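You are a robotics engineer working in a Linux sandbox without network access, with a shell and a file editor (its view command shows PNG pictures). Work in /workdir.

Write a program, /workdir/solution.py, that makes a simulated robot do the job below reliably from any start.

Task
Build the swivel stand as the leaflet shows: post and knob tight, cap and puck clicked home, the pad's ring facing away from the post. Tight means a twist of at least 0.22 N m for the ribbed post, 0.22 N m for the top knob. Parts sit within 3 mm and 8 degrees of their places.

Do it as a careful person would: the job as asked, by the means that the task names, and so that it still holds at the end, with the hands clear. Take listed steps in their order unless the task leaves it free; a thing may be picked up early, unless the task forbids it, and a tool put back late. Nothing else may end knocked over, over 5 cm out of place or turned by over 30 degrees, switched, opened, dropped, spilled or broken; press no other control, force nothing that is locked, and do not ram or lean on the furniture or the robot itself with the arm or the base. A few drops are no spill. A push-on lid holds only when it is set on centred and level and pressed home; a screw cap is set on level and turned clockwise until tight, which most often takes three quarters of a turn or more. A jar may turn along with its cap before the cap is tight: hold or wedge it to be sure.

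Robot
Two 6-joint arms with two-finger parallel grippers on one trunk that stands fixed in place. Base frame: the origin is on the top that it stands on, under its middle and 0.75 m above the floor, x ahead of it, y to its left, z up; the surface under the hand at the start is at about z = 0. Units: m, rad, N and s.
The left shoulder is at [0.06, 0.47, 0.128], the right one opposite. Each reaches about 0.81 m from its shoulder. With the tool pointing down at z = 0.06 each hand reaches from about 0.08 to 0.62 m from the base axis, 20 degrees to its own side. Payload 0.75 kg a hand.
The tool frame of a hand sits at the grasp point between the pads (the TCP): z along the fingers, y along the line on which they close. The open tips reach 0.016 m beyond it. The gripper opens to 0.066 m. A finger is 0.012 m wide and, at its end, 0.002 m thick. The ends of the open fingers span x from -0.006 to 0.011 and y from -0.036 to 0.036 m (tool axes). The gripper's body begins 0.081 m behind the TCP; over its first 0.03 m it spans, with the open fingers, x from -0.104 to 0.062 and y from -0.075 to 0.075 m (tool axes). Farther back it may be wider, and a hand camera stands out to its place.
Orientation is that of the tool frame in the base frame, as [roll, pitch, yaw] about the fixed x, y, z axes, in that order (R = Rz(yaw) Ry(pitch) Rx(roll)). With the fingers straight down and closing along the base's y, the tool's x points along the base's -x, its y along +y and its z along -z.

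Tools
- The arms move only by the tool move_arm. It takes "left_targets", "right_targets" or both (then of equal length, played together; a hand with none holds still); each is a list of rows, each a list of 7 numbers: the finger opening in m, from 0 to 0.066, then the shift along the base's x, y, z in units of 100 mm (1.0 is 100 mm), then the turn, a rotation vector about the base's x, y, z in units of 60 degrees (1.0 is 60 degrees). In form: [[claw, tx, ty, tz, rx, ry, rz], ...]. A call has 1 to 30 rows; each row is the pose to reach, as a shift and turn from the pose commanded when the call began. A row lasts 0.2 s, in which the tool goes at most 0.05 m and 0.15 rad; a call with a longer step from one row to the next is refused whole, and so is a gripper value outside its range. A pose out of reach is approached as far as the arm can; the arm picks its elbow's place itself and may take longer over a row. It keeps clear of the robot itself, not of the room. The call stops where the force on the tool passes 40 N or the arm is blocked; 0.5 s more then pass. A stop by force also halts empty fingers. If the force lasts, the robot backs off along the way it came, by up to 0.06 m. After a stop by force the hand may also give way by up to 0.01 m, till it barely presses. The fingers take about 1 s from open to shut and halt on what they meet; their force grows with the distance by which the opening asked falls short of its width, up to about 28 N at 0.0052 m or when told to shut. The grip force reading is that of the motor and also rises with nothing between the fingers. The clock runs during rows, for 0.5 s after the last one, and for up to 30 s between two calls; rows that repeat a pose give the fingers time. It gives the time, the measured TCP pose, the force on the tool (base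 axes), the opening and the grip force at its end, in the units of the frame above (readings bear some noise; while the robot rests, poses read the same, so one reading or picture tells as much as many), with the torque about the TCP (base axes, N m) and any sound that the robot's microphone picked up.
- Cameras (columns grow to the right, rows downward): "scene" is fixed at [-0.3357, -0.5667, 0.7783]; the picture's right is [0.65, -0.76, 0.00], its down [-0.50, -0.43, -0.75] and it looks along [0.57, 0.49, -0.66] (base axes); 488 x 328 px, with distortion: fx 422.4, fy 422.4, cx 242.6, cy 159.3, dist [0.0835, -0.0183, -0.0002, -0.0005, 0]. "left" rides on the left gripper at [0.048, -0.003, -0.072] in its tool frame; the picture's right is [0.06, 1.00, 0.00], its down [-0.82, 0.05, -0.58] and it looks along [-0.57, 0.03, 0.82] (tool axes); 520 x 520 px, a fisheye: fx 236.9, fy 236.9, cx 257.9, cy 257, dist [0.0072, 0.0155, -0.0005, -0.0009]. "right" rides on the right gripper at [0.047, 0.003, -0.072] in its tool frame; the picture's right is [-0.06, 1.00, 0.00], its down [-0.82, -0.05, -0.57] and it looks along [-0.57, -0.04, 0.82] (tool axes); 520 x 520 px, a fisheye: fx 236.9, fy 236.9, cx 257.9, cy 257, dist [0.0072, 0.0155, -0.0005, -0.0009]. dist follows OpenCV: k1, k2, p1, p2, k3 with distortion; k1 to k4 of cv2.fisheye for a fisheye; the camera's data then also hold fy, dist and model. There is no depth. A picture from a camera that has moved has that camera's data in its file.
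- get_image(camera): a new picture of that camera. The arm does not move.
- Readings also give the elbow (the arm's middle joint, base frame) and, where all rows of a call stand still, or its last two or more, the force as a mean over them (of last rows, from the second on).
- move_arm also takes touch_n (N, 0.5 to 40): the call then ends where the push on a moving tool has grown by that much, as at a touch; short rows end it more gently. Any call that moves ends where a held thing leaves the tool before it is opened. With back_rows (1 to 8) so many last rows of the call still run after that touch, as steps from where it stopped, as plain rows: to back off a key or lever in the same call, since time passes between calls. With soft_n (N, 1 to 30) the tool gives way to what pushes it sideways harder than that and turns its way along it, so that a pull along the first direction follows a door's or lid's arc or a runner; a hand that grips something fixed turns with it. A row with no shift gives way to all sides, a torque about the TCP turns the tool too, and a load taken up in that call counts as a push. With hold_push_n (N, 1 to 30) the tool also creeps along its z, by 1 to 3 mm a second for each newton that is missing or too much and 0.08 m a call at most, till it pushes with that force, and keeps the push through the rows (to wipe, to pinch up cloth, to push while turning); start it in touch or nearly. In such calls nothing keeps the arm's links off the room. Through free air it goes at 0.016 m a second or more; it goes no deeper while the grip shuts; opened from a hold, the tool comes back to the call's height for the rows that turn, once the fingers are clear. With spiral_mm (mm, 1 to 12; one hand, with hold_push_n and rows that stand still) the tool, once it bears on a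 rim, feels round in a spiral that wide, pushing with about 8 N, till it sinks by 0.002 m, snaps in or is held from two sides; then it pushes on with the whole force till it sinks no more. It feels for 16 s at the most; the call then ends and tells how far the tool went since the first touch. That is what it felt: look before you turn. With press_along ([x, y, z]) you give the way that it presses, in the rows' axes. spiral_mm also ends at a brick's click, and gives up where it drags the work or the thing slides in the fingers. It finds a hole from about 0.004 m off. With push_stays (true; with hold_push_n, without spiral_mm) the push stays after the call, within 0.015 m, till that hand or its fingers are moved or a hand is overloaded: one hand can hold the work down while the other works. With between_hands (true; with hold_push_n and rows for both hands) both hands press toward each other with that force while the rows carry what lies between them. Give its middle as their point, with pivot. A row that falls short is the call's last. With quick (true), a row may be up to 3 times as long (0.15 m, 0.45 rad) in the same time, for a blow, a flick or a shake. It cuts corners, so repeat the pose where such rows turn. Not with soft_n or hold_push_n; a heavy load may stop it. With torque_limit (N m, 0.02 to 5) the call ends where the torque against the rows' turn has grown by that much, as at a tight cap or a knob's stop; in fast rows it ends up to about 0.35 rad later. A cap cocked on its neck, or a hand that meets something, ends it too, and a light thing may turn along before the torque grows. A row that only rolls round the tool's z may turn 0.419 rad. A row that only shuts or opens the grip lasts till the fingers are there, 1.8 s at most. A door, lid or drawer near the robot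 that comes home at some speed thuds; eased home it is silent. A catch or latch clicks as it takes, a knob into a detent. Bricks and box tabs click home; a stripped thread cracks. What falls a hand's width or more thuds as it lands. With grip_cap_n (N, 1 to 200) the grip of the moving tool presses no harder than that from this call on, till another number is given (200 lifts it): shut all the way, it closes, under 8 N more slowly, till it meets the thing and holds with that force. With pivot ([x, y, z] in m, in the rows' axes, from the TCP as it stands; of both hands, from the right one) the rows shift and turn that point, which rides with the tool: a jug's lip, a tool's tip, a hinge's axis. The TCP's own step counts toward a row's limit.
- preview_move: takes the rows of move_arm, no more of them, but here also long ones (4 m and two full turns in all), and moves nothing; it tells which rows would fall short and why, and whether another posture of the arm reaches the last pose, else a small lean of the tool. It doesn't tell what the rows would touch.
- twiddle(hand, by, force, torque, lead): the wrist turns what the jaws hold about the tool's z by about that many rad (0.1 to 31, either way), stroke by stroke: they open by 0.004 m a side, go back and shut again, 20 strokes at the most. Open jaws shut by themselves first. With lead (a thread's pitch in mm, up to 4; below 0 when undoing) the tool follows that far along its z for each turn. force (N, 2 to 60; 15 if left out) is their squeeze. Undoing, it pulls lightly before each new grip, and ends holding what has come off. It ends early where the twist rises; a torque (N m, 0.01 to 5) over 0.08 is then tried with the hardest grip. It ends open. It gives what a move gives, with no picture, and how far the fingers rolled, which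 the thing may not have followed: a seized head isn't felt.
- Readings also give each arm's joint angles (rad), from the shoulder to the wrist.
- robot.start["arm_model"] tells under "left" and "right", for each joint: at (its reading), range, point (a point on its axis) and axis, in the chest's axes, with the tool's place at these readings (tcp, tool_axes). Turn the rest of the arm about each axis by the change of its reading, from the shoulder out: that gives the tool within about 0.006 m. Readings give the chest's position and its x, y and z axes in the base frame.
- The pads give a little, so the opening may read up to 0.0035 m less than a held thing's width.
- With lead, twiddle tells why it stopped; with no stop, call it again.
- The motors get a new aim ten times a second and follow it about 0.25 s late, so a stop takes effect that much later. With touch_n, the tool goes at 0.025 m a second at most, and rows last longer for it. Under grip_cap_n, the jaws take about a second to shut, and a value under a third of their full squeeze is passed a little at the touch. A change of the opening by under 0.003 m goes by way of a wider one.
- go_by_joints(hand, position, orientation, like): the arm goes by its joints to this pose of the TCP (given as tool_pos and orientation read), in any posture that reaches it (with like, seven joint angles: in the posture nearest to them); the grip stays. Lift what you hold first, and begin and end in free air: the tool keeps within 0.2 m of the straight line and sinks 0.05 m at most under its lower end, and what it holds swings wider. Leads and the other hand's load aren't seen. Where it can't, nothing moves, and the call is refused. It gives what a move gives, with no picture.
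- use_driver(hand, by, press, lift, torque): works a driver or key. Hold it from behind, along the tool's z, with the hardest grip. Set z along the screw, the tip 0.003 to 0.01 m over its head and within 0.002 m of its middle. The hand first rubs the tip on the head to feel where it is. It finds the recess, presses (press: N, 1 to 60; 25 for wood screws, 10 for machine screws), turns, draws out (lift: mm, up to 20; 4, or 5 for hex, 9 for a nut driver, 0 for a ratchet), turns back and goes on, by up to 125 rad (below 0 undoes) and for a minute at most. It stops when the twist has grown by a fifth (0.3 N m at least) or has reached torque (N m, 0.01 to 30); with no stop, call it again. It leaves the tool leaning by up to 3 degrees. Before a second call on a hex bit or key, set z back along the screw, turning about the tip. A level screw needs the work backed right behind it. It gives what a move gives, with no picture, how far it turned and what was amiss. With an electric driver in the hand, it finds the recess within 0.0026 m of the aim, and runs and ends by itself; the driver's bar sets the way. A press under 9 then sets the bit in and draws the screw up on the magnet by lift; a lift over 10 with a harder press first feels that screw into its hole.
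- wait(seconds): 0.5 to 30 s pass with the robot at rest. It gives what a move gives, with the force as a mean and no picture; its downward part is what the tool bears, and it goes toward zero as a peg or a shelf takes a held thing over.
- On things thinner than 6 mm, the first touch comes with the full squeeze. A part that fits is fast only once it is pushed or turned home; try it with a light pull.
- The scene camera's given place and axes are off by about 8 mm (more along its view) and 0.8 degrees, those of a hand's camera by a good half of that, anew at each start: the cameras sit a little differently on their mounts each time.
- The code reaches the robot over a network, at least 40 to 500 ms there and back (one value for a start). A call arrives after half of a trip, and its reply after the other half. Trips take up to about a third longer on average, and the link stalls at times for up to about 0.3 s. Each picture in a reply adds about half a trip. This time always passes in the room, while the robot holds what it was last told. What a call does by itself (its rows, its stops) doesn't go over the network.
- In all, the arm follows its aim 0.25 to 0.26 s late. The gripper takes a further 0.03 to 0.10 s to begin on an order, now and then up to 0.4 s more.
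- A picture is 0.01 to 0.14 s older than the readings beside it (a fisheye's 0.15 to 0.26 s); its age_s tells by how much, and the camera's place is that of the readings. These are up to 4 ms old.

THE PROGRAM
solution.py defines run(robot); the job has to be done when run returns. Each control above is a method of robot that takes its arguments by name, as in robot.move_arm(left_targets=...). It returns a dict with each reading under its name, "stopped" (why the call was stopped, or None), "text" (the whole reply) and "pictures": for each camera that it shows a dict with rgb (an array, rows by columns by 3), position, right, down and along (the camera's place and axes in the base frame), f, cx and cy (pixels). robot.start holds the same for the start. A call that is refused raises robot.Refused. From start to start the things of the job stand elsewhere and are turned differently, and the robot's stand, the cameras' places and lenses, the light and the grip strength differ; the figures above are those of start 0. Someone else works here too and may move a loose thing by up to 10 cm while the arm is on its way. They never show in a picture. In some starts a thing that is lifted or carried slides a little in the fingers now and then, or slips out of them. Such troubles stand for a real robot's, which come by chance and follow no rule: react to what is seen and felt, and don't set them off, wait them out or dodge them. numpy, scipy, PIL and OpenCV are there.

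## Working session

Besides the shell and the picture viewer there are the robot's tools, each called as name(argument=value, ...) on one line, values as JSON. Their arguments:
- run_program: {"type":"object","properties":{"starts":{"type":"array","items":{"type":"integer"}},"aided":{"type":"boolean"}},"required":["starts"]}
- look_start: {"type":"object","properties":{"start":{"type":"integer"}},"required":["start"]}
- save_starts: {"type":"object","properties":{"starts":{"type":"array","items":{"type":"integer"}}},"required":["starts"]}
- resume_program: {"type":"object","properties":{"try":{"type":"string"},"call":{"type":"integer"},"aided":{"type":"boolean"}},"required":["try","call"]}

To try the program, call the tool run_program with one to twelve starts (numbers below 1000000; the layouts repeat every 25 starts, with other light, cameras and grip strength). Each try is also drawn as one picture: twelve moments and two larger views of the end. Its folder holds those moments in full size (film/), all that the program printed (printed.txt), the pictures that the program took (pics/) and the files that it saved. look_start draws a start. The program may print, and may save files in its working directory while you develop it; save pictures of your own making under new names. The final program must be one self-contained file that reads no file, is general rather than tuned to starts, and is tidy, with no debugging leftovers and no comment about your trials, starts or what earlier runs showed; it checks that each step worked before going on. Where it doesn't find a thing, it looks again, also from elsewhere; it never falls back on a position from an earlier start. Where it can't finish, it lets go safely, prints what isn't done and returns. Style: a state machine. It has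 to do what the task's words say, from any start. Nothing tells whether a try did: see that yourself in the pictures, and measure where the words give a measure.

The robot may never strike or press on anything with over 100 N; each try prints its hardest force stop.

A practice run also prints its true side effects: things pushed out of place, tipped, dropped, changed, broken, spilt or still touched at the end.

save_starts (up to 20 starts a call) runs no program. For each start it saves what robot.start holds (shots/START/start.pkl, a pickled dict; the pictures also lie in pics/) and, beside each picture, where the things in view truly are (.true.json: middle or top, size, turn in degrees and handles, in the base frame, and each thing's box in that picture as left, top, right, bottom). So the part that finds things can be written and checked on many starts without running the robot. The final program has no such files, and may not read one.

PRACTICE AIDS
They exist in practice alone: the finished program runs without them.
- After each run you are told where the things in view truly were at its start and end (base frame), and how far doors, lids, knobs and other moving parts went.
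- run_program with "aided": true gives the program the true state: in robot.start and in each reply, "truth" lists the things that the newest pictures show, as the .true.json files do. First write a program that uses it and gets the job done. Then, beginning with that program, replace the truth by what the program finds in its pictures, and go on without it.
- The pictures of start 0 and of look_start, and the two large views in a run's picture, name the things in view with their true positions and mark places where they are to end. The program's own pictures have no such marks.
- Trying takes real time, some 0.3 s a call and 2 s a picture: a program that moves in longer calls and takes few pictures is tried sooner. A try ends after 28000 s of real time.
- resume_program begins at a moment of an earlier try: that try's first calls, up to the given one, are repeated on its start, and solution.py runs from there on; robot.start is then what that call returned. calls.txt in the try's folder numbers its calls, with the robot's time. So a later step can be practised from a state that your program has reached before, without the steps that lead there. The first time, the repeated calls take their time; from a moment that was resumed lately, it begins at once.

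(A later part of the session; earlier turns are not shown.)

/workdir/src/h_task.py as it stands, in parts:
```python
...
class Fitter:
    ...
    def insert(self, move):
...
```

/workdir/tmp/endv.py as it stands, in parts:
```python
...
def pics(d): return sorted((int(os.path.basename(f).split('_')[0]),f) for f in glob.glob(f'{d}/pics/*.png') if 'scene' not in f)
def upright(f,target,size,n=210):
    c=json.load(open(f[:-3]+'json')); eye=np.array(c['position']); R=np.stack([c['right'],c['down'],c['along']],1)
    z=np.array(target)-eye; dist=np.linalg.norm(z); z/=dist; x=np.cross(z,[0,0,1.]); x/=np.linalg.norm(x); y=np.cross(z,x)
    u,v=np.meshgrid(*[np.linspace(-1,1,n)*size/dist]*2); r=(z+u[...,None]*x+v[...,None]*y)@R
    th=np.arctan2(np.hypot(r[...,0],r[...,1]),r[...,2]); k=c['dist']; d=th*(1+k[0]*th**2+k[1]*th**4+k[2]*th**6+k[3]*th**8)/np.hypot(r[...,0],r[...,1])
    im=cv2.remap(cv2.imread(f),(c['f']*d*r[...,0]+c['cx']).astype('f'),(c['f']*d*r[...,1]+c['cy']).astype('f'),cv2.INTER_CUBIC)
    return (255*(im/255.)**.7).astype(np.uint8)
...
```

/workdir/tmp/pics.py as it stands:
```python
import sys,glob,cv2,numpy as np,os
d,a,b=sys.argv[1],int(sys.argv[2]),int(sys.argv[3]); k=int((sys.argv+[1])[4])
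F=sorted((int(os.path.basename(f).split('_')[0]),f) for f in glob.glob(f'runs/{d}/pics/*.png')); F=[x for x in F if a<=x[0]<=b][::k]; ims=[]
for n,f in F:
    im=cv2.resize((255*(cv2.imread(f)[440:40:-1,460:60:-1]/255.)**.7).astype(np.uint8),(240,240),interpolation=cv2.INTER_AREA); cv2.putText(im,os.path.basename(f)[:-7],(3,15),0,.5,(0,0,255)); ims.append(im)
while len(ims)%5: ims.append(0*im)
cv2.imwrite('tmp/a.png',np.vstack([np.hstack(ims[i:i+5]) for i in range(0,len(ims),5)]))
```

View /workdir/tmp/a.png

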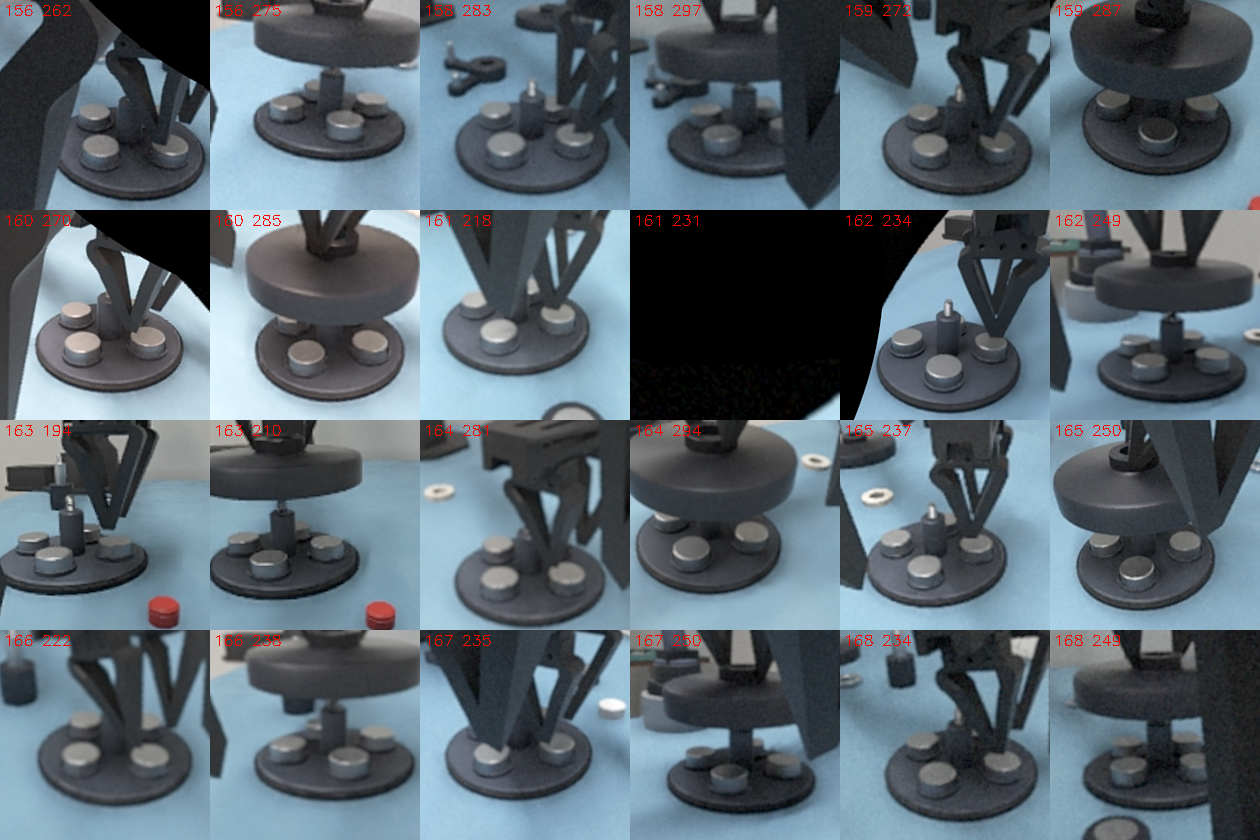

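run_program(starts=[169,170,171,172,173,174,175,176,177,178,179,180])

```text
start 169: the program ran to its end; ended at 1606 s after 1015 calls; force stops 0; side effects: none; picture: runs/035_start169/film.png
truly, at the start (base frame, m): round base plate middle [0.294, -0.065, 0.03], turned -8.0 degrees; steel slug middle [0.118, 0.302, 0.007], turned 90.0 degrees; steel slug middle [0.311, 0.116, 0.007], turned -49.0 degrees; steel slug middle [0.384, 0.344, 0.007], turned 47.0 degrees; steel slug middle [0.169, 0.049, 0.007], turned 144.0 degrees; base cover middle [0.271, 0.362, 0.017], turned -6.0 degrees; silver trim ring middle [0.175, -0.07, 0.004], turned -175.0 degrees; white glide ring middle [0.253, 0.073, 0.004], turned -101.0 degrees; white glide ring middle [0.406, -0.204, 0.004], turned 69.0 degrees; two armed collar middle [0.242, -0.248, 0.017], turned -156.0 degrees; pinned link middle [0.112, -0.293, 0.014], turned 169.0 degrees; pad socket middle [0.369, -0.447, 0.018], turned -117.0 degrees; ring marked pad middle [0.405, -0.343, 0.069], turned -90.0 degrees; watch cradle middle [0.267, -0.37, 0.013], turned 22.0 degrees; ribbed post middle [0.321, 0.237, 0.043], turned 147.0 degrees; top knob middle [0.412, -0.102, 0.01], turned -152.0 degrees
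truly, at the end (base frame, m): round base plate middle [0.233, -0.03, 0.03], turned -7.0 degrees; base cover middle [0.233, -0.029, 0.022], turned -56.0 degrees; silver trim ring middle [0.233, -0.03, 0.043], turned 179.0 degrees; white glide ring middle [0.233, -0.029, 0.091], turned 162.0 degrees; white glide ring middle [0.233, -0.03, 0.117], turned 55.0 degrees; two armed collar middle [0.249, -0.034, 0.112], turned -26.0 degrees; pinned link middle [0.217, -0.063, 0.118], turned -25.0 degrees; pad socket middle [0.175, -0.044, 0.137], turned -25.0 degrees; ring marked pad middle [0.174, -0.044, 0.196], turned -25.0 degrees; watch cradle middle [0.284, -0.008, 0.118], turned 38.0 degrees; ribbed post middle [0.233, -0.03, 0.09], turned 92.0 degrees; top knob middle [0.233, -0.03, 0.131], turned -162.0 degrees; red pin cap middle [0.257, -0.082, 0.127], turned 69.0 degrees; white watch puck middle [0.284, -0.008, 0.132], turned 176.0 degrees; spare link middle [0.32, -0.785, 0.008], turned 4.0 degrees; lead hank middle [0.461, -0.78, 0.011], turned -5.0 degrees
Setback: the slug is not where it was.
The post is tight, with a twist of 0.63 N m.
The knob is tight, with a twist of 0.46 N m.
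The stand is built.

start 170: the program ran to its end; ended at 1515 s after 957 calls; force stops 0; side effects: none; picture: runs/035_start170/film.png
truly, at the start (base frame, m): round base plate middle [0.263, 0.035, 0.03], turned -109.0 degrees; steel slug middle [0.47, -0.048, 0.007], turned -80.0 degrees; steel slug middle [0.222, 0.228, 0.007], turned -14.0 degrees; steel slug middle [0.134, 0.071, 0.007], turned 153.0 degrees; steel slug middle [0.416, 0.145, 0.007], turned 179.0 degrees; base cover middle [0.235, 0.401, 0.017], turned 169.0 degrees; silver trim ring middle [0.144, 0.187, 0.004], turned -163.0 degrees; white glide ring middle [0.124, -0.217, 0.004], turned -174.0 degrees; white glide ring middle [0.381, -0.207, 0.004], turned 124.0 degrees; two armed collar middle [0.274, -0.17, 0.017], turned 122.0 degrees; pinned link middle [0.25, -0.315, 0.014], turned -102.0 degrees; pad socket middle [0.214, -0.456, 0.018], turned 36.0 degrees; ring marked pad middle [0.405, -0.343, 0.069], turned -90.0 degrees; watch cradle middle [0.34, -0.452, 0.013], turned 82.0 degrees; ribbed post middle [0.387, 0.212, 0.043], turned -132.0 degrees; top knob middle [0.427, 0.04, 0.01], turned -34.0 degrees
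truly, at the end (base frame, m): round base plate middle [0.209, -0.002, 0.03], turned -126.0 degrees; base cover middle [0.21, -0.002, 0.022], turned 115.0 degrees; silver trim ring middle [0.21, -0.002, 0.043], turned -170.0 degrees; white glide ring middle [0.21, -0.002, 0.091], turned 179.0 degrees; white glide ring middle [0.209, -0.002, 0.117], turned 176.0 degrees; two armed collar middle [0.225, 0.0, 0.112], turned -2.0 degrees; pinned link middle [0.208, -0.039, 0.118], turned -2.0 degrees; pad socket middle [0.162, -0.038, 0.136], turned -2.0 degrees; ring marked pad middle [0.16, -0.039, 0.194], turned -2.0 degrees; watch cradle middle [0.247, 0.038, 0.118], turned 135.0 degrees; ribbed post middle [0.209, -0.002, 0.09], turned 165.0 degrees; top knob middle [0.209, -0.002, 0.131], turned -71.0 degrees; red pin cap middle [0.252, -0.04, 0.127], turned 150.0 degrees; white watch puck middle [0.247, 0.038, 0.132], turned -114.0 degrees; spare link middle [0.32, -0.785, 0.008], turned 4.0 degrees; lead hank middle [0.461, -0.78, 0.011], turned -5.0 degrees
The post is tight, with a twist of 0.65 N m.
The knob is tight, with a twist of 0.38 N m.
The stand is built.

start 171: the program ran to its end; ended at 1439 s after 932 calls; force stops 0; side effects: none; picture: runs/035_start171/film.png
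truly, at the start (base frame, m): round base plate middle [0.189, -0.003, 0.03], turned 24.0 degrees; steel slug middle [0.391, -0.014, 0.007], turned 62.0 degrees; steel slug middle [0.234, 0.241, 0.007], turned 168.0 degrees; steel slug middle [0.2, -0.134, 0.007], turned 100.0 degrees; steel slug middle [0.326, 0.171, 0.007], turned 52.0 degrees; base cover middle [0.241, 0.392, 0.017], turned 179.0 degrees; silver trim ring middle [0.108, 0.143, 0.004], turned -22.0 degrees; white glide ring middle [0.417, -0.113, 0.004], turned -124.0 degrees; white glide ring middle [0.568, -0.27, 0.004], turned -102.0 degrees; two armed collar middle [0.327, -0.229, 0.017], turned 29.0 degrees; pinned link middle [0.284, -0.36, 0.014], turned 23.0 degrees; pad socket middle [0.462, -0.386, 0.018], turned 124.0 degrees; ring marked pad middle [0.405, -0.393, 0.069], turned -90.0 degrees; watch cradle middle [0.133, -0.215, 0.013], turned -30.0 degrees; ribbed post middle [0.427, 0.292, 0.043], turned 96.0 degrees; top knob middle [0.36, 0.046, 0.01], turned 153.0 degrees
truly, at the end (base frame, m): round base plate middle [0.201, -0.006, 0.03], turned 29.0 degrees; base cover middle [0.201, -0.006, 0.022], turned 127.0 degrees; silver trim ring middle [0.201, -0.007, 0.043], turned -20.0 degrees; white glide ring middle [0.201, -0.006, 0.091], turned -106.0 degrees; white glide ring middle [0.201, -0.006, 0.117], turned 27.0 degrees; two armed collar middle [0.217, -0.006, 0.112], turned -9.0 degrees; pinned link middle [0.196, -0.041, 0.118], turned -11.0 degrees; pad socket middle [0.151, -0.032, 0.137], turned -11.0 degrees; ring marked pad middle [0.15, -0.032, 0.196], turned -10.0 degrees; watch cradle middle [0.243, 0.03, 0.118], turned 26.0 degrees; ribbed post middle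 [0.201, -0.006, 0.09], turned 60.0 degrees; top knob middle [0.201, -0.006, 0.131], turned 127.0 degrees; red pin cap middle [0.239, -0.049, 0.127], turned -172.0 degrees; white watch puck middle [0.243, 0.03, 0.132], turned 12.0 degrees; spare link middle [0.32, -0.835, 0.008], turned 4.0 degrees
The post is tight, with a twist of 0.52 N m.
The knob is tight, with a twist of 0.71 N m.
The stand is built.

start 172: the program ran to its end; ended at 1357 s after 964 calls; force stops 0; side effects: none; picture: runs/035_start172/film.png
truly, at the start (base frame, m): round base plate middle [0.348, 0.006, 0.03], turned 153.0 degrees; steel slug middle [0.449, 0.125, 0.007], turned -85.0 degrees; steel slug middle [0.274, 0.23, 0.007], turned 171.0 degrees; steel slug middle [0.211, 0.051, 0.007], turned -15.0 degrees; steel slug middle [0.137, 0.077, 0.007], turned -165.0 degrees; base cover middle [0.356, 0.413, 0.017], turned 105.0 degrees; silver trim ring middle [0.326, 0.134, 0.004], turned 175.0 degrees; white glide ring middle [0.322, -0.213, 0.004], turned 141.0 degrees; white glide ring middle [0.214, 0.174, 0.004], turned 66.0 degrees; two armed collar middle [0.144, -0.286, 0.017], turned 65.0 degrees; pinned link middle [0.144, -0.136, 0.014], turned 113.0 degrees; pad socket middle [0.217, -0.164, 0.018], turned 5.0 degrees; ring marked pad middle [0.405, -0.343, 0.069], turned -90.0 degrees; watch cradle middle [0.322, -0.466, 0.013], turned 47.0 degrees; ribbed post middle [0.447, 0.251, 0.043], turned 123.0 degrees; top knob middle [0.134, 0.012, 0.01], turned -107.0 degrees
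truly, at the end (base frame, m): round base plate middle [0.263, -0.017, 0.03], turned 129.0 degrees; base cover middle [0.262, -0.016, 0.022], turned 31.0 degrees; silver trim ring middle [0.263, -0.017, 0.043], turned 150.0 degrees; white glide ring middle [0.262, -0.017, 0.117], turned 156.0 degrees; two armed collar middle [0.279, -0.017, 0.112], turned -13.0 degrees; pinned link middle [0.255, -0.052, 0.118], turned -13.0 degrees; pad socket middle [0.21, -0.042, 0.136], turned -14.0 degrees; ring marked pad middle [0.207, -0.043, 0.194], turned -14.0 degrees; watch cradle middle [0.307, 0.017, 0.118], turned 61.0 degrees; top knob middle [0.263, -0.017, 0.131], turned -153.0 degrees; red pin cap middle [0.298, -0.061, 0.127], turned 177.0 degrees; white watch puck middle [0.307, 0.017, 0.132], turned -26.0 degrees; spare link middle [0.32, -0.785, 0.008], turned 4.0 degrees; lead hank middle [0.461, -0.78, 0.011], turned -5.0 degrees
Setback: the slug is not where it was.
The post is tight, with a twist of 0.53 N m.
The knob is tight, with a twist of 0.35 N m.
The stand is built.

start 173: the program ran to its end; ended at 1528 s after 972 calls; force stops 0; side effects: none; picture: runs/035_start173/film.png
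truly, at the start (base frame, m): round base plate middle [0.407, 0.001, 0.03], turned 107.0 degrees; steel slug middle [0.255, 0.018, 0.007], turned 112.0 degrees; steel slug middle [0.229, 0.208, 0.007], turned -74.0 degrees; steel slug middle [0.356, 0.183, 0.007], turned 75.0 degrees; steel slug middle [0.155, -0.013, 0.007], turned 146.0 degrees; base cover middle [0.225, 0.458, 0.017], turned -94.0 degrees; silver trim ring middle [0.108, 0.22, 0.004], turned -129.0 degrees; white glide ring middle [0.2, -0.116, 0.004], turned -86.0 degrees; white glide ring middle [0.52, -0.255, 0.004], turned -6.0 degrees; two armed collar middle [0.283, -0.194, 0.017], turned -90.0 degrees; pinned link middle [0.195, -0.314, 0.014], turned 62.0 degrees; pad socket middle [0.48, -0.403, 0.018], turned 124.0 degrees; ring marked pad middle [0.405, -0.343, 0.069], turned -90.0 degrees; watch cradle middle [0.373, -0.21, 0.013], turned -43.0 degrees; ribbed post middle [0.291, 0.201, 0.043], turned -76.0 degrees; top knob middle [0.253, 0.128, 0.01], turned -95.0 degrees
truly, at the end (base frame, m): round base plate middle [0.176, 0.012, 0.03], turned 88.0 degrees; base cover middle [0.176, 0.011, 0.022], turned -160.0 degrees; silver trim ring middle [0.176, 0.012, 0.043], turned -124.0 degrees; white glide ring middle [0.176, 0.012, 0.117], turned -25.0 degrees; two armed collar middle [0.192, 0.009, 0.112], turned -19.0 degrees; pinned link middle [0.164, -0.023, 0.118], turned -19.0 degrees; pad socket middle [0.121, -0.009, 0.137], turned 161.0 degrees; ring marked pad middle [0.12, -0.008, 0.196], turned -20.0 degrees; watch cradle middle [0.224, 0.039, 0.118], turned -12.0 degrees; ribbed post middle [0.176, 0.012, 0.09], turned -118.0 degrees; top knob middle [0.176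, 0.012, 0.131], turned -115.0 degrees; red pin cap middle [0.206, -0.038, 0.127], turned 8.0 degrees; white watch puck middle [0.224, 0.039, 0.132], turned -2.0 degrees; spare link middle [0.32, -0.785, 0.008], turned 4.0 degrees; lead hank middle [0.461, -0.78, 0.011], turned -5.0 degrees
The post is tight, with a twist of 0.36 N m.
The knob is tight, with a twist of 0.34 N m.
The stand is built.

start 174: the program ran to its end; ended at 1528 s after 1056 calls; force stops 0; side effects: none; picture: runs/035_start174/film.png
truly, at the start (base frame, m): round base plate middle [0.342, 0.062, 0.03], turned -97.0 degrees; steel slug middle [0.45, 0.286, 0.007], turned -2.0 degrees; steel slug middle [0.075, 0.093, 0.007], turned -64.0 degrees; steel slug middle [0.377, -0.094, 0.007], turned 67.0 degrees; steel slug middle [0.175, -0.033, 0.007], turned 106.0 degrees; base cover middle [0.334, 0.346, 0.017], turned -167.0 degrees; silver trim ring middle [0.174, 0.176, 0.004], turned -22.0 degrees; white glide ring middle [0.237, -0.092, 0.004], turned 83.0 degrees; white glide ring middle [0.418, -0.185, 0.004], turned 49.0 degrees; two armed collar middle [0.552, -0.306, 0.017], turned -103.0 degrees; pinned link middle [0.307, -0.419, 0.014], turned -30.0 degrees; pad socket middle [0.387, -0.261, 0.018], turned 42.0 degrees; ring marked pad middle [0.405, -0.343, 0.069], turned -90.0 degrees; watch cradle middle [0.298, -0.321, 0.013], turned 57.0 degrees; ribbed post middle [0.196, 0.336, 0.043], turned -177.0 degrees; top knob middle [0.136, -0.277, 0.01], turned -4.0 degrees
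truly, at the end (base frame, m): round base plate middle [0.211, -0.009, 0.03], turned -126.0 degrees; base cover middle [0.211, -0.01, 0.022], turned 134.0 degrees; white glide ring middle [0.21, -0.009, 0.117], turned 54.0 degrees; two armed collar middle [0.226, -0.01, 0.112], turned -16.0 degrees; pinned link middle [0.2, -0.044, 0.118], turned -16.0 degrees; pad socket middle [0.157, -0.031, 0.137], turned 164.0 degrees; ring marked pad middle [0.156, -0.031, 0.196], turned -16.0 degrees; watch cradle middle [0.257, 0.021, 0.118], turned 38.0 degrees; top knob middle [0.211, -0.009, 0.131], turned -6.0 degrees; red pin cap middle [0.243, -0.056, 0.127], turned -90.0 degrees; white watch puck middle [0.257, 0.021, 0.132], turned -70.0 degrees; spare link middle [0.32, -0.785, 0.008], turned 4.0 degrees; lead hank middle [0.461, -0.78, 0.011], turned -5.0 degrees
The post is tight, with a twist of 0.71 N m.
The knob is tight, with a twist of 0.41 N m.
Setback: the cap has shifted in the fingers.
Setback: the cap has shifted in the fingers.
The stand is built.

start 175: the program ran to its end; ended at 1473 s after 1020 calls; force stops 0; side effects: none; picture: runs/035_start175/film.png
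truly, at the start (base frame, m): round base plate middle [0.176, 0.155, 0.03], turned -30.0 degrees; steel slug middle [0.379, 0.02, 0.007], turned -6.0 degrees; steel slug middle [0.446, 0.084, 0.007], turned 88.0 degrees; steel slug middle [0.316, 0.169, 0.007], turned -134.0 degrees; steel slug middle [0.3, 0.231, 0.007], turned 4.0 degrees; base cover middle [0.227, 0.424, 0.017], turned 110.0 degrees; silver trim ring middle [0.297, -0.039, 0.004], turned 21.0 degrees; white glide ring middle [0.224, -0.02, 0.004], turned -34.0 degrees; white glide ring middle [0.373, -0.062, 0.004], turned 168.0 degrees; two armed collar middle [0.288, -0.217, 0.017], turned 165.0 degrees; pinned link middle [0.536, -0.378, 0.014], turned -73.0 degrees; pad socket middle [0.2, -0.091, 0.018], turned -76.0 degrees; ring marked pad middle [0.405, -0.343, 0.069], turned -90.0 degrees; watch cradle middle [0.198, -0.247, 0.013], turned 81.0 degrees; ribbed post middle [0.318, 0.045, 0.043], turned 18.0 degrees; top knob middle [0.44, -0.175, 0.01], turned 149.0 degrees
truly, at the end (base frame, m): round base plate middle [0.183, -0.012, 0.03], turned -34.0 degrees; base cover middle [0.183, -0.012, 0.022], turned 44.0 degrees; silver trim ring middle [0.183, -0.012, 0.043], turned 55.0 degrees; white glide ring middle [0.184, -0.012, 0.117], turned -43.0 degrees; two armed collar middle [0.199, -0.014, 0.112], turned -18.0 degrees; pinned link middle [0.172, -0.046, 0.118], turned -18.0 degrees; pad socket middle [0.129, -0.033, 0.137], turned 162.0 degrees; ring marked pad middle [0.128, -0.032, 0.196], turned -19.0 degrees; watch cradle middle [0.23, 0.017, 0.118], turned 90.0 degrees; ribbed post middle [0.183, -0.012, 0.09], turned -13.0 degrees; top knob middle [0.183, -0.012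, 0.131], turned 162.0 degrees; red pin cap middle [0.214, -0.06, 0.127], turned 18.0 degrees; white watch puck middle [0.23, 0.017, 0.132], turned 136.0 degrees; spare link middle [0.32, -0.785, 0.008], turned 4.0 degrees; lead hank middle [0.461, -0.78, 0.011], turned -5.0 degrees
Setback: the slug has shifted in the fingers.
The post is tight, with a twist of 0.59 N m.
Setback: the knob is not where it was.
The knob is tight, with a twist of 0.34 N m.
The stand is built.

start 176: the program ran to its end; ended at 1716 s after 1005 calls; force stops 0; side effects: none; picture: runs/035_start176/film.png
truly, at the start (base frame, m): round base plate middle [0.392, 0.036, 0.03], turned 174.0 degrees; steel slug middle [0.208, 0.173, 0.007], turned -177.0 degrees; steel slug middle [0.262, 0.221, 0.007], turned -149.0 degrees; steel slug middle [0.262, 0.115, 0.007], turned 103.0 degrees; steel slug middle [0.151, 0.007, 0.007], turned 18.0 degrees; base cover middle [0.309, 0.423, 0.017], turned 131.0 degrees; silver trim ring middle [0.275, 0.286, 0.004], turned 152.0 degrees; white glide ring middle [0.083, -0.117, 0.004], turned 90.0 degrees; white glide ring middle [0.449, -0.227, 0.004], turned -179.0 degrees; two armed collar middle [0.315, -0.166, 0.017], turned 130.0 degrees; pinned link middle [0.208, -0.395, 0.014], turned -108.0 degrees; pad socket middle [0.41, -0.084, 0.018], turned -64.0 degrees; ring marked pad middle [0.405, -0.343, 0.069], turned -90.0 degrees; watch cradle middle [0.52, -0.334, 0.013], turned 179.0 degrees; ribbed post middle [0.117, 0.181, 0.043], turned 135.0 degrees; top knob middle [0.33, -0.276, 0.01], turned -149.0 degrees
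truly, at the end (base frame, m): round base plate middle [0.253, -0.017, 0.03], turned 164.0 degrees; base cover middle [0.253, -0.016, 0.022], turned 71.0 degrees; silver trim ring middle [0.253, -0.017, 0.043], turned 121.0 degrees; white glide ring middle [0.253, -0.016, 0.091], turned 69.0 degrees; white glide ring middle [0.253, -0.017, 0.117], turned 157.0 degrees; two armed collar middle [0.269, -0.018, 0.112], turned -16.0 degrees; pinned link middle [0.243, -0.052, 0.118], turned -16.0 degrees; pad socket middle [0.199, -0.04, 0.137], turned -16.0 degrees; ring marked pad middle [0.198, -0.04, 0.196], turned -18.0 degrees; watch cradle middle [0.3, 0.013, 0.118], turned 122.0 degrees; ribbed post middle [0.253, -0.017, 0.09], turned 131.0 degrees; top knob middle [0.253, -0.017, 0.131], turned 148.0 degrees; red pin cap middle [0.285, -0.064, 0.127], turned 45.0 degrees; white watch puck middle [0.3, 0.013, 0.132], turned -84.0 degrees; spare link middle [0.32, -0.785, 0.008], turned 4.0 degrees; lead hank middle [0.461, -0.78, 0.011], turned -5.0 degrees
Setback: the post has shifted in the fingers.
The post is tight, with a twist of 0.36 N m.
The knob is tight, with a twist of 0.53 N m.
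The stand is built.

start 177: the program ran to its end; ended at 1817 s after 1048 calls; force stops 0; side effects: none; picture: runs/035_start177/film.png
truly, at the start (base frame, m): round base plate middle [0.35, -0.02, 0.03], turned 176.0 degrees; steel slug middle [0.413, 0.213, 0.007], turned 89.0 degrees; steel slug middle [0.452, 0.262, 0.007], turned 67.0 degrees; steel slug middle [0.126, 0.004, 0.007], turned -96.0 degrees; steel slug middle [0.228, 0.113, 0.007], turned -94.0 degrees; base cover middle [0.208, 0.365, 0.017], turned 97.0 degrees; silver trim ring middle [0.166, -0.092, 0.004], turned -109.0 degrees; white glide ring middle [0.329, -0.26, 0.004], turned -33.0 degrees; white glide ring middle [0.237, -0.13, 0.004], turned 16.0 degrees; two armed collar middle [0.535, -0.32, 0.017], turned -44.0 degrees; pinned link middle [0.451, -0.53, 0.014], turned -125.0 degrees; pad socket middle [0.434, -0.166, 0.018], turned 120.0 degrees; ring marked pad middle [0.405, -0.393, 0.069], turned -90.0 degrees; watch cradle middle [0.141, -0.361, 0.013], turned 30.0 degrees; ribbed post middle [0.365, 0.129, 0.043], turned -168.0 degrees; top knob middle [0.119, -0.283, 0.01], turned -90.0 degrees
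truly, at the end (base frame, m): round base plate middle [0.25, -0.018, 0.03], turned -155.0 degrees; base cover middle [0.25, -0.018, 0.022], turned 36.0 degrees; silver trim ring middle [0.25, -0.018, 0.043], turned -95.0 degrees; white glide ring middle [0.25, -0.018, 0.117], turned 11.0 degrees; two armed collar middle [0.266, -0.018, 0.112], turned -10.0 degrees; pinned link middle [0.244, -0.054, 0.118], turned -9.0 degrees; pad socket middle [0.199, -0.048, 0.137], turned 170.0 degrees; ring marked pad middle [0.198, -0.048, 0.196], turned -10.0 degrees; watch cradle middle [0.293, 0.017, 0.118], turned -157.0 degrees; ribbed post middle [0.25, -0.018, 0.09], turned 164.0 degrees; top knob middle [0.25, -0.018, 0.131], turned -93.0 degrees; red pin cap middle [0.287, -0.061, 0.127], turned 168.0 degrees; white watch puck middle [0.293, 0.017, 0.132], turned -24.0 degrees; spare link middle [0.32, -0.835, 0.008], turned 4.0 degrees; lead hank middle [0.461, -0.83, 0.011], turned -5.0 degrees
Setback: the slug has shifted in the fingers.
The post is tight, with a twist of 0.49 N m.
The knob is tight, with a twist of 0.47 N m.
Setback: the cap has shifted in the fingers.
The stand is built.

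start 178: the program ran to its end; ended at 1415 s after 992 calls; force stops 0; side effects: none; picture: runs/035_start178/film.png
truly, at the start (base frame, m): round base plate middle [0.311, 0.034, 0.03], turned 32.0 degrees; steel slug middle [0.307, 0.328, 0.007], turned -65.0 degrees; steel slug middle [0.535, 0.278, 0.007], turned 54.0 degrees; steel slug middle [0.296, 0.173, 0.007], turned -87.0 degrees; steel slug middle [0.398, 0.226, 0.007], turned 150.0 degrees; base cover middle [0.435, 0.454, 0.017], turned -177.0 degrees; silver trim ring middle [0.189, 0.329, 0.004], turned -164.0 degrees; white glide ring middle [0.115, -0.06, 0.004], turned -65.0 degrees; white glide ring middle [0.272, 0.252, 0.004], turned 104.0 degrees; two armed collar middle [0.296, -0.169, 0.017], turned -62.0 degrees; pinned link middle [0.203, -0.209, 0.014], turned -92.0 degrees; pad socket middle [0.398, -0.118, 0.018], turned -20.0 degrees; ring marked pad middle [0.405, -0.343, 0.069], turned -90.0 degrees; watch cradle middle [0.136, -0.336, 0.013], turned -93.0 degrees; ribbed post middle [0.167, 0.098, 0.043], turned 104.0 degrees; top knob middle [0.317, -0.32, 0.01], turned -106.0 degrees
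truly, at the end (base frame, m): round base plate middle [0.232, -0.013, 0.03], turned 101.0 degrees; base cover middle [0.232, -0.013, 0.022], turned -172.0 degrees; silver trim ring middle [0.232, -0.014, 0.043], turned -121.0 degrees; white glide ring middle [0.232, -0.014, 0.091], turned -2.0 degrees; white glide ring middle [0.232, -0.014, 0.117], turned 145.0 degrees; two armed collar middle [0.239, 0.001, 0.112], turned 55.0 degrees; pinned link middle [0.262, -0.034, 0.118], turned 55.0 degrees; pad socket middle [0.236, -0.071, 0.137], turned 55.0 degrees; ring marked pad middle [0.236, -0.072, 0.196], turned 55.0 degrees; watch cradle middle [0.218, 0.039, 0.118], turned 173.0 degrees; ribbed post middle [0.232, -0.013, 0.09], turned 172.0 degrees; top knob middle [0.232, -0.014, 0.131], turned -169.0 degrees; red pin cap middle [0.287, 0.002, 0.127], turned -13.0 degrees; white watch puck middle [0.218, 0.039, 0.132], turned -80.0 degrees; spare link middle [0.32, -0.785, 0.008], turned 4.0 degrees; lead hank middle [0.461, -0.78, 0.011], turned -5.0 degrees
The post is tight, with a twist of 0.40 N m.
The knob is tight, with a twist of 0.50 N m.
The stand is built.

start 179: the program ran to its end; ended at 1867 s after 1223 calls; force stops 0; side effects: none; picture: runs/035_start179/film.png
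truly, at the start (base frame, m): round base plate middle [0.308, 0.009, 0.03], turned -91.0 degrees; steel slug middle [0.365, 0.389, 0.007], turned 8.0 degrees; steel slug middle [0.145, 0.102, 0.007], turned 26.0 degrees; steel slug middle [0.202, 0.021, 0.007], turned 128.0 degrees; steel slug middle [0.436, 0.138, 0.007], turned 116.0 degrees; base cover middle [0.133, 0.313, 0.017], turned -105.0 degrees; silver trim ring middle [0.316, 0.125, 0.004], turned 117.0 degrees; white glide ring middle [0.111, -0.282, 0.004], turned -32.0 degrees; white glide ring middle [0.122, -0.04, 0.004], turned 86.0 degrees; two armed collar middle [0.478, -0.23, 0.017], turned -89.0 degrees; pinned link middle [0.325, -0.262, 0.014], turned 24.0 degrees; pad socket middle [0.413, -0.121, 0.018], turned -173.0 degrees; ring marked pad middle [0.405, -0.393, 0.069], turned -90.0 degrees; watch cradle middle [0.243, -0.383, 0.013], turned -29.0 degrees; ribbed post middle [0.427, 0.362, 0.043], turned 66.0 degrees; top knob middle [0.262, -0.141, 0.01], turned 38.0 degrees
truly, at the end (base frame, m): round base plate middle [0.248, -0.017, 0.03], turned -109.0 degrees; base cover middle [0.248, -0.017, 0.022], turned 175.0 degrees; silver trim ring middle [0.248, -0.017, 0.043], turned 100.0 degrees; white glide ring middle [0.248, -0.017, 0.117], turned -38.0 degrees; white glide ring middle [0.248, -0.017, 0.091], turned 98.0 degrees; two armed collar middle [0.264, -0.021, 0.112], turned -25.0 degrees; pinned link middle [0.233, -0.049, 0.118], turned -25.0 degrees; pad socket middle [0.192, -0.03, 0.137], turned 155.0 degrees; ring marked pad middle [0.192, -0.03, 0.196], turned -25.0 degrees; watch cradle middle [0.299, 0.006, 0.118], turned 2.0 degrees; ribbed post middle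 [0.248, -0.017, 0.09], turned -17.0 degrees; top knob middle [0.248, -0.017, 0.131], turned 146.0 degrees; red pin cap middle [0.273, -0.068, 0.127], turned 174.0 degrees; white watch puck middle [0.299, 0.006, 0.132], turned 13.0 degrees; spare link middle [0.32, -0.835, 0.008], turned 4.0 degrees
Setback: the cover has shifted in the fingers.
Setback: the cover has shifted in the fingers.
Setback: the cover has shifted in the fingers.
Setback: the cover has shifted in the fingers.
Setback: the cover has shifted in the fingers.
The post is tight, with a twist of 0.65 N m.
The knob is tight, with a twist of 0.60 N m.
The stand is built.

start 180: the program ran to its end; ended at 1570 s after 960 calls; force stops 0; side effects: none; picture: runs/035_start180/film.png
truly, at the start (base frame, m): round base plate middle [0.202, 0.157, 0.03], turned -74.0 degrees; steel slug middle [0.447, 0.262, 0.007], turned -30.0 degrees; steel slug middle [0.433, 0.162, 0.007], turned 156.0 degrees; steel slug middle [0.35, -0.136, 0.007], turned -99.0 degrees; steel slug middle [0.394, 0.298, 0.007], turned 3.0 degrees; base cover middle [0.243, 0.46, 0.017], turned -144.0 degrees; silver trim ring middle [0.296, -0.02, 0.004], turned -103.0 degrees; white glide ring middle [0.223, -0.097, 0.004], turned -125.0 degrees; white glide ring middle [0.423, 0.029, 0.004], turned 107.0 degrees; two armed collar middle [0.148, -0.261, 0.017], turned -80.0 degrees; pinned link middle [0.504, -0.349, 0.014], turned 113.0 degrees; pad socket middle [0.259, -0.164, 0.018], turned -98.0 degrees; ring marked pad middle [0.405, -0.343, 0.069], turned -90.0 degrees; watch cradle middle [0.297, -0.396, 0.013], turned -110.0 degrees; ribbed post middle [0.149, 0.296, 0.043], turned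 114.0 degrees; top knob middle [0.428, -0.154, 0.01], turned -133.0 degrees
truly, at the end (base frame, m): round base plate middle [0.181, -0.004, 0.03], turned -94.0 degrees; base cover middle [0.181, -0.004, 0.022], turned 136.0 degrees; silver trim ring middle [0.181, -0.003, 0.043], turned -154.0 degrees; white glide ring middle [0.181, -0.004, 0.117], turned 87.0 degrees; two armed collar middle [0.197, -0.005, 0.112], turned -16.0 degrees; pinned link middle [0.171, -0.038, 0.118], turned -16.0 degrees; pad socket middle [0.128, -0.026, 0.137], turned -16.0 degrees; ring marked pad middle [0.126, -0.025, 0.196], turned -16.0 degrees; watch cradle middle [0.227, 0.027, 0.118], turned -16.0 degrees; ribbed post middle [0.181, -0.004, 0.09], turned 78.0 degrees; top knob middle [0.181, -0.004, 0.131], turned -136.0 degrees; red pin cap middle [0.214, -0.05, 0.127], turned 44.0 degrees; white watch puck middle [0.227, 0.027, 0.132], turned -30.0 degrees; spare link middle [0.32, -0.785, 0.008], turned 4.0 degrees; lead hank middle [0.461, -0.78, 0.011], turned -5.0 degrees
The post is tight, with a twist of 0.65 N m.
The knob is tight, with a twist of 0.37 N m.
The stand is built.
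```

```bash
cd /workdir && export OPENBLAS_NUM_THREADS=1 && for f in runs/02[23]_*/notes.txt; do awk '/pick pad/{p=1} p&&/seen/{print}' $f | tail -1 | sed 's/.*(\[/([/' ; done; python tmp/pics.py 035_start179 225 480 5
```

```text
([0.127, -0.035, 0.196], [0.133, 0.258], -19.0, 1)
([0.155, -0.029, 0.196], [0.134, 0.258], -19.0, 1)
[1175]    seen 0.848 [ 0.32  0.23 -0.03 -1.62  0.86 -0.  ] (None, None, None, None)
[1250]    seen 0.765 [ 0.14 -0.48 -0.22  2.69  0.29 -0.09] (None, None, None, None)
([0.163, -0.052, 0.196], [0.134, 0.258], -7.0, 1)
[1040]    seen 0.656 [-0.22  0.34 -0.15 -2.4  -1.64 -0.04] (None, None, None, None)
([0.151, -0.026, 0.196], [0.133, 0.258], -21.0, 1)
[1068]    seen 0.6 [-0.63 -0.38 -0.08  2.3  -3.64  0.02] (None, None, None, None)
([0.129, -0.031, 0.196], [0.133, 0.258], -17.0, 1)
[1505]    seen 0.733 [ 0.1  -0.39  0.07  2.39  0.48  0.  ] (None, None, None, None)
([0.184, -0.042, 0.196], [0.133, 0.258], -7.0, 1)
([0.18, -0.027, 0.196], [0.134, 0.258], -25.0, 1)
([0.158, -0.039, 0.196], [0.133, 0.258], -8.0, 1)
[983]    seen 0.812 [-0.62 -0.38  0.    1.76 -3.8   0.  ] (None, None, None, None)
([0.141, -0.036, 0.196], [0.133, 0.258], -4.0, 1)
([0.209, -0.052, 0.195], [0.131, 0.258], -11.0, 3)
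([0.121, -0.011, 0.194], [0.131, 0.257], -14.0, 3)
([0.15, -0.03, 0.196], [0.133, 0.258], -21.0, 1)
```

View /workdir/tmp/a.png

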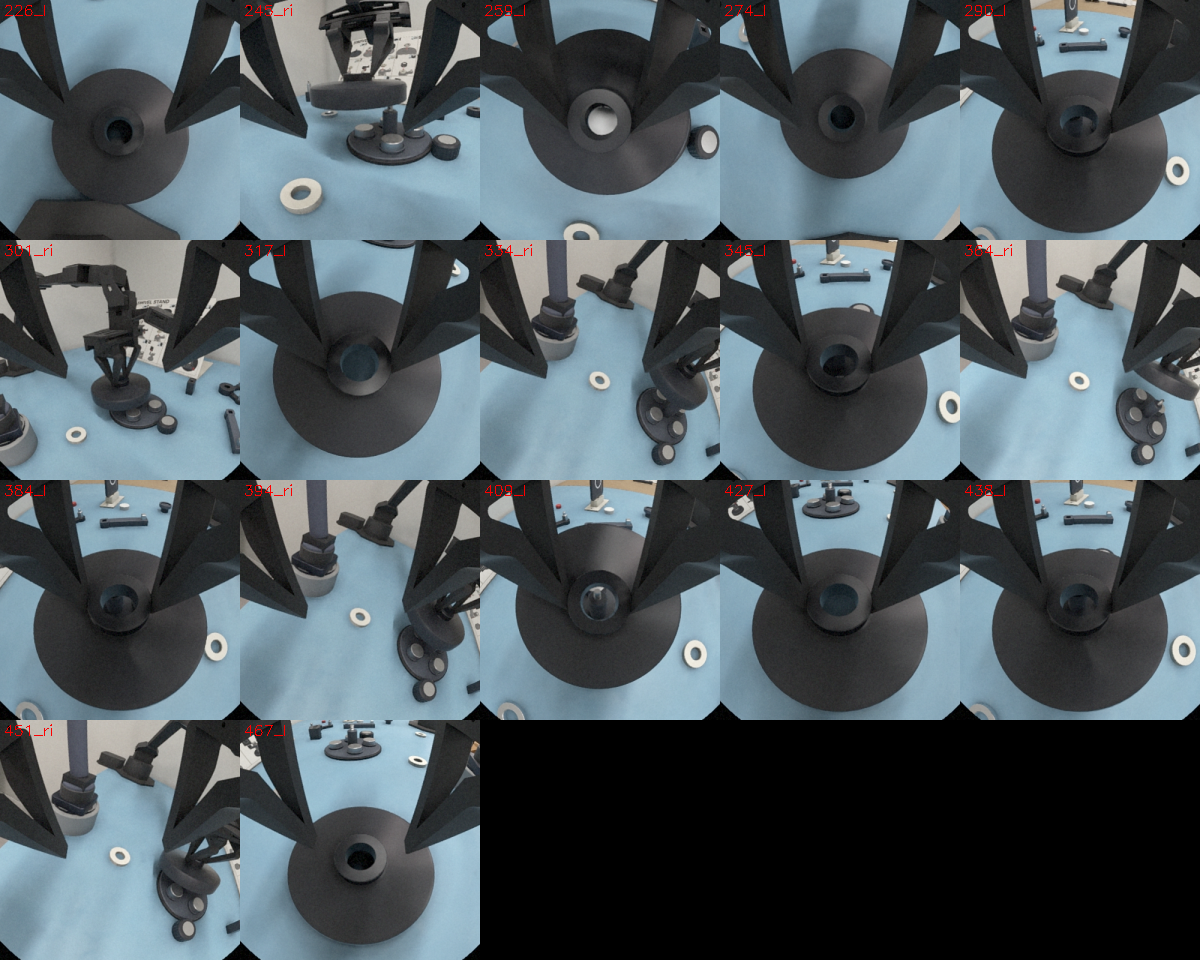

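```bash
cd /workdir && export OPENBLAS_NUM_THREADS=1 && cat > tmp/seq.py <<'EOF'
import sys; sys.path.insert(0,'/workdir/tmp')
from endv import *
d='runs/'+sys.argv[1]; R=eval(sys.argv[2]); t=eval(sys.argv[3]); size=float(sys.argv[4]); only=(sys.argv+[''])[5]; ims=[]
for n,f in pics(d):
    if any(a<=n<=b for a,b in R) and only in f:
        im=upright(f,t,size,200); cv2.putText(im,os.path.basename(f)[:-7],(3,15),0,.5,(0,0,255)); ims.append(im)
while len(ims)%6: ims.append(0*im)
cv2.imwrite('tmp/a.png',np.vstack([np.hstack(ims[i:i+6]) for i in range(0,len(ims),6)]))
EOF
python tmp/seq.py 035_start179 "[(240,262),(285,306)]" "(.248,-.017,.05)" 0.09
```

```text
(no output)
```

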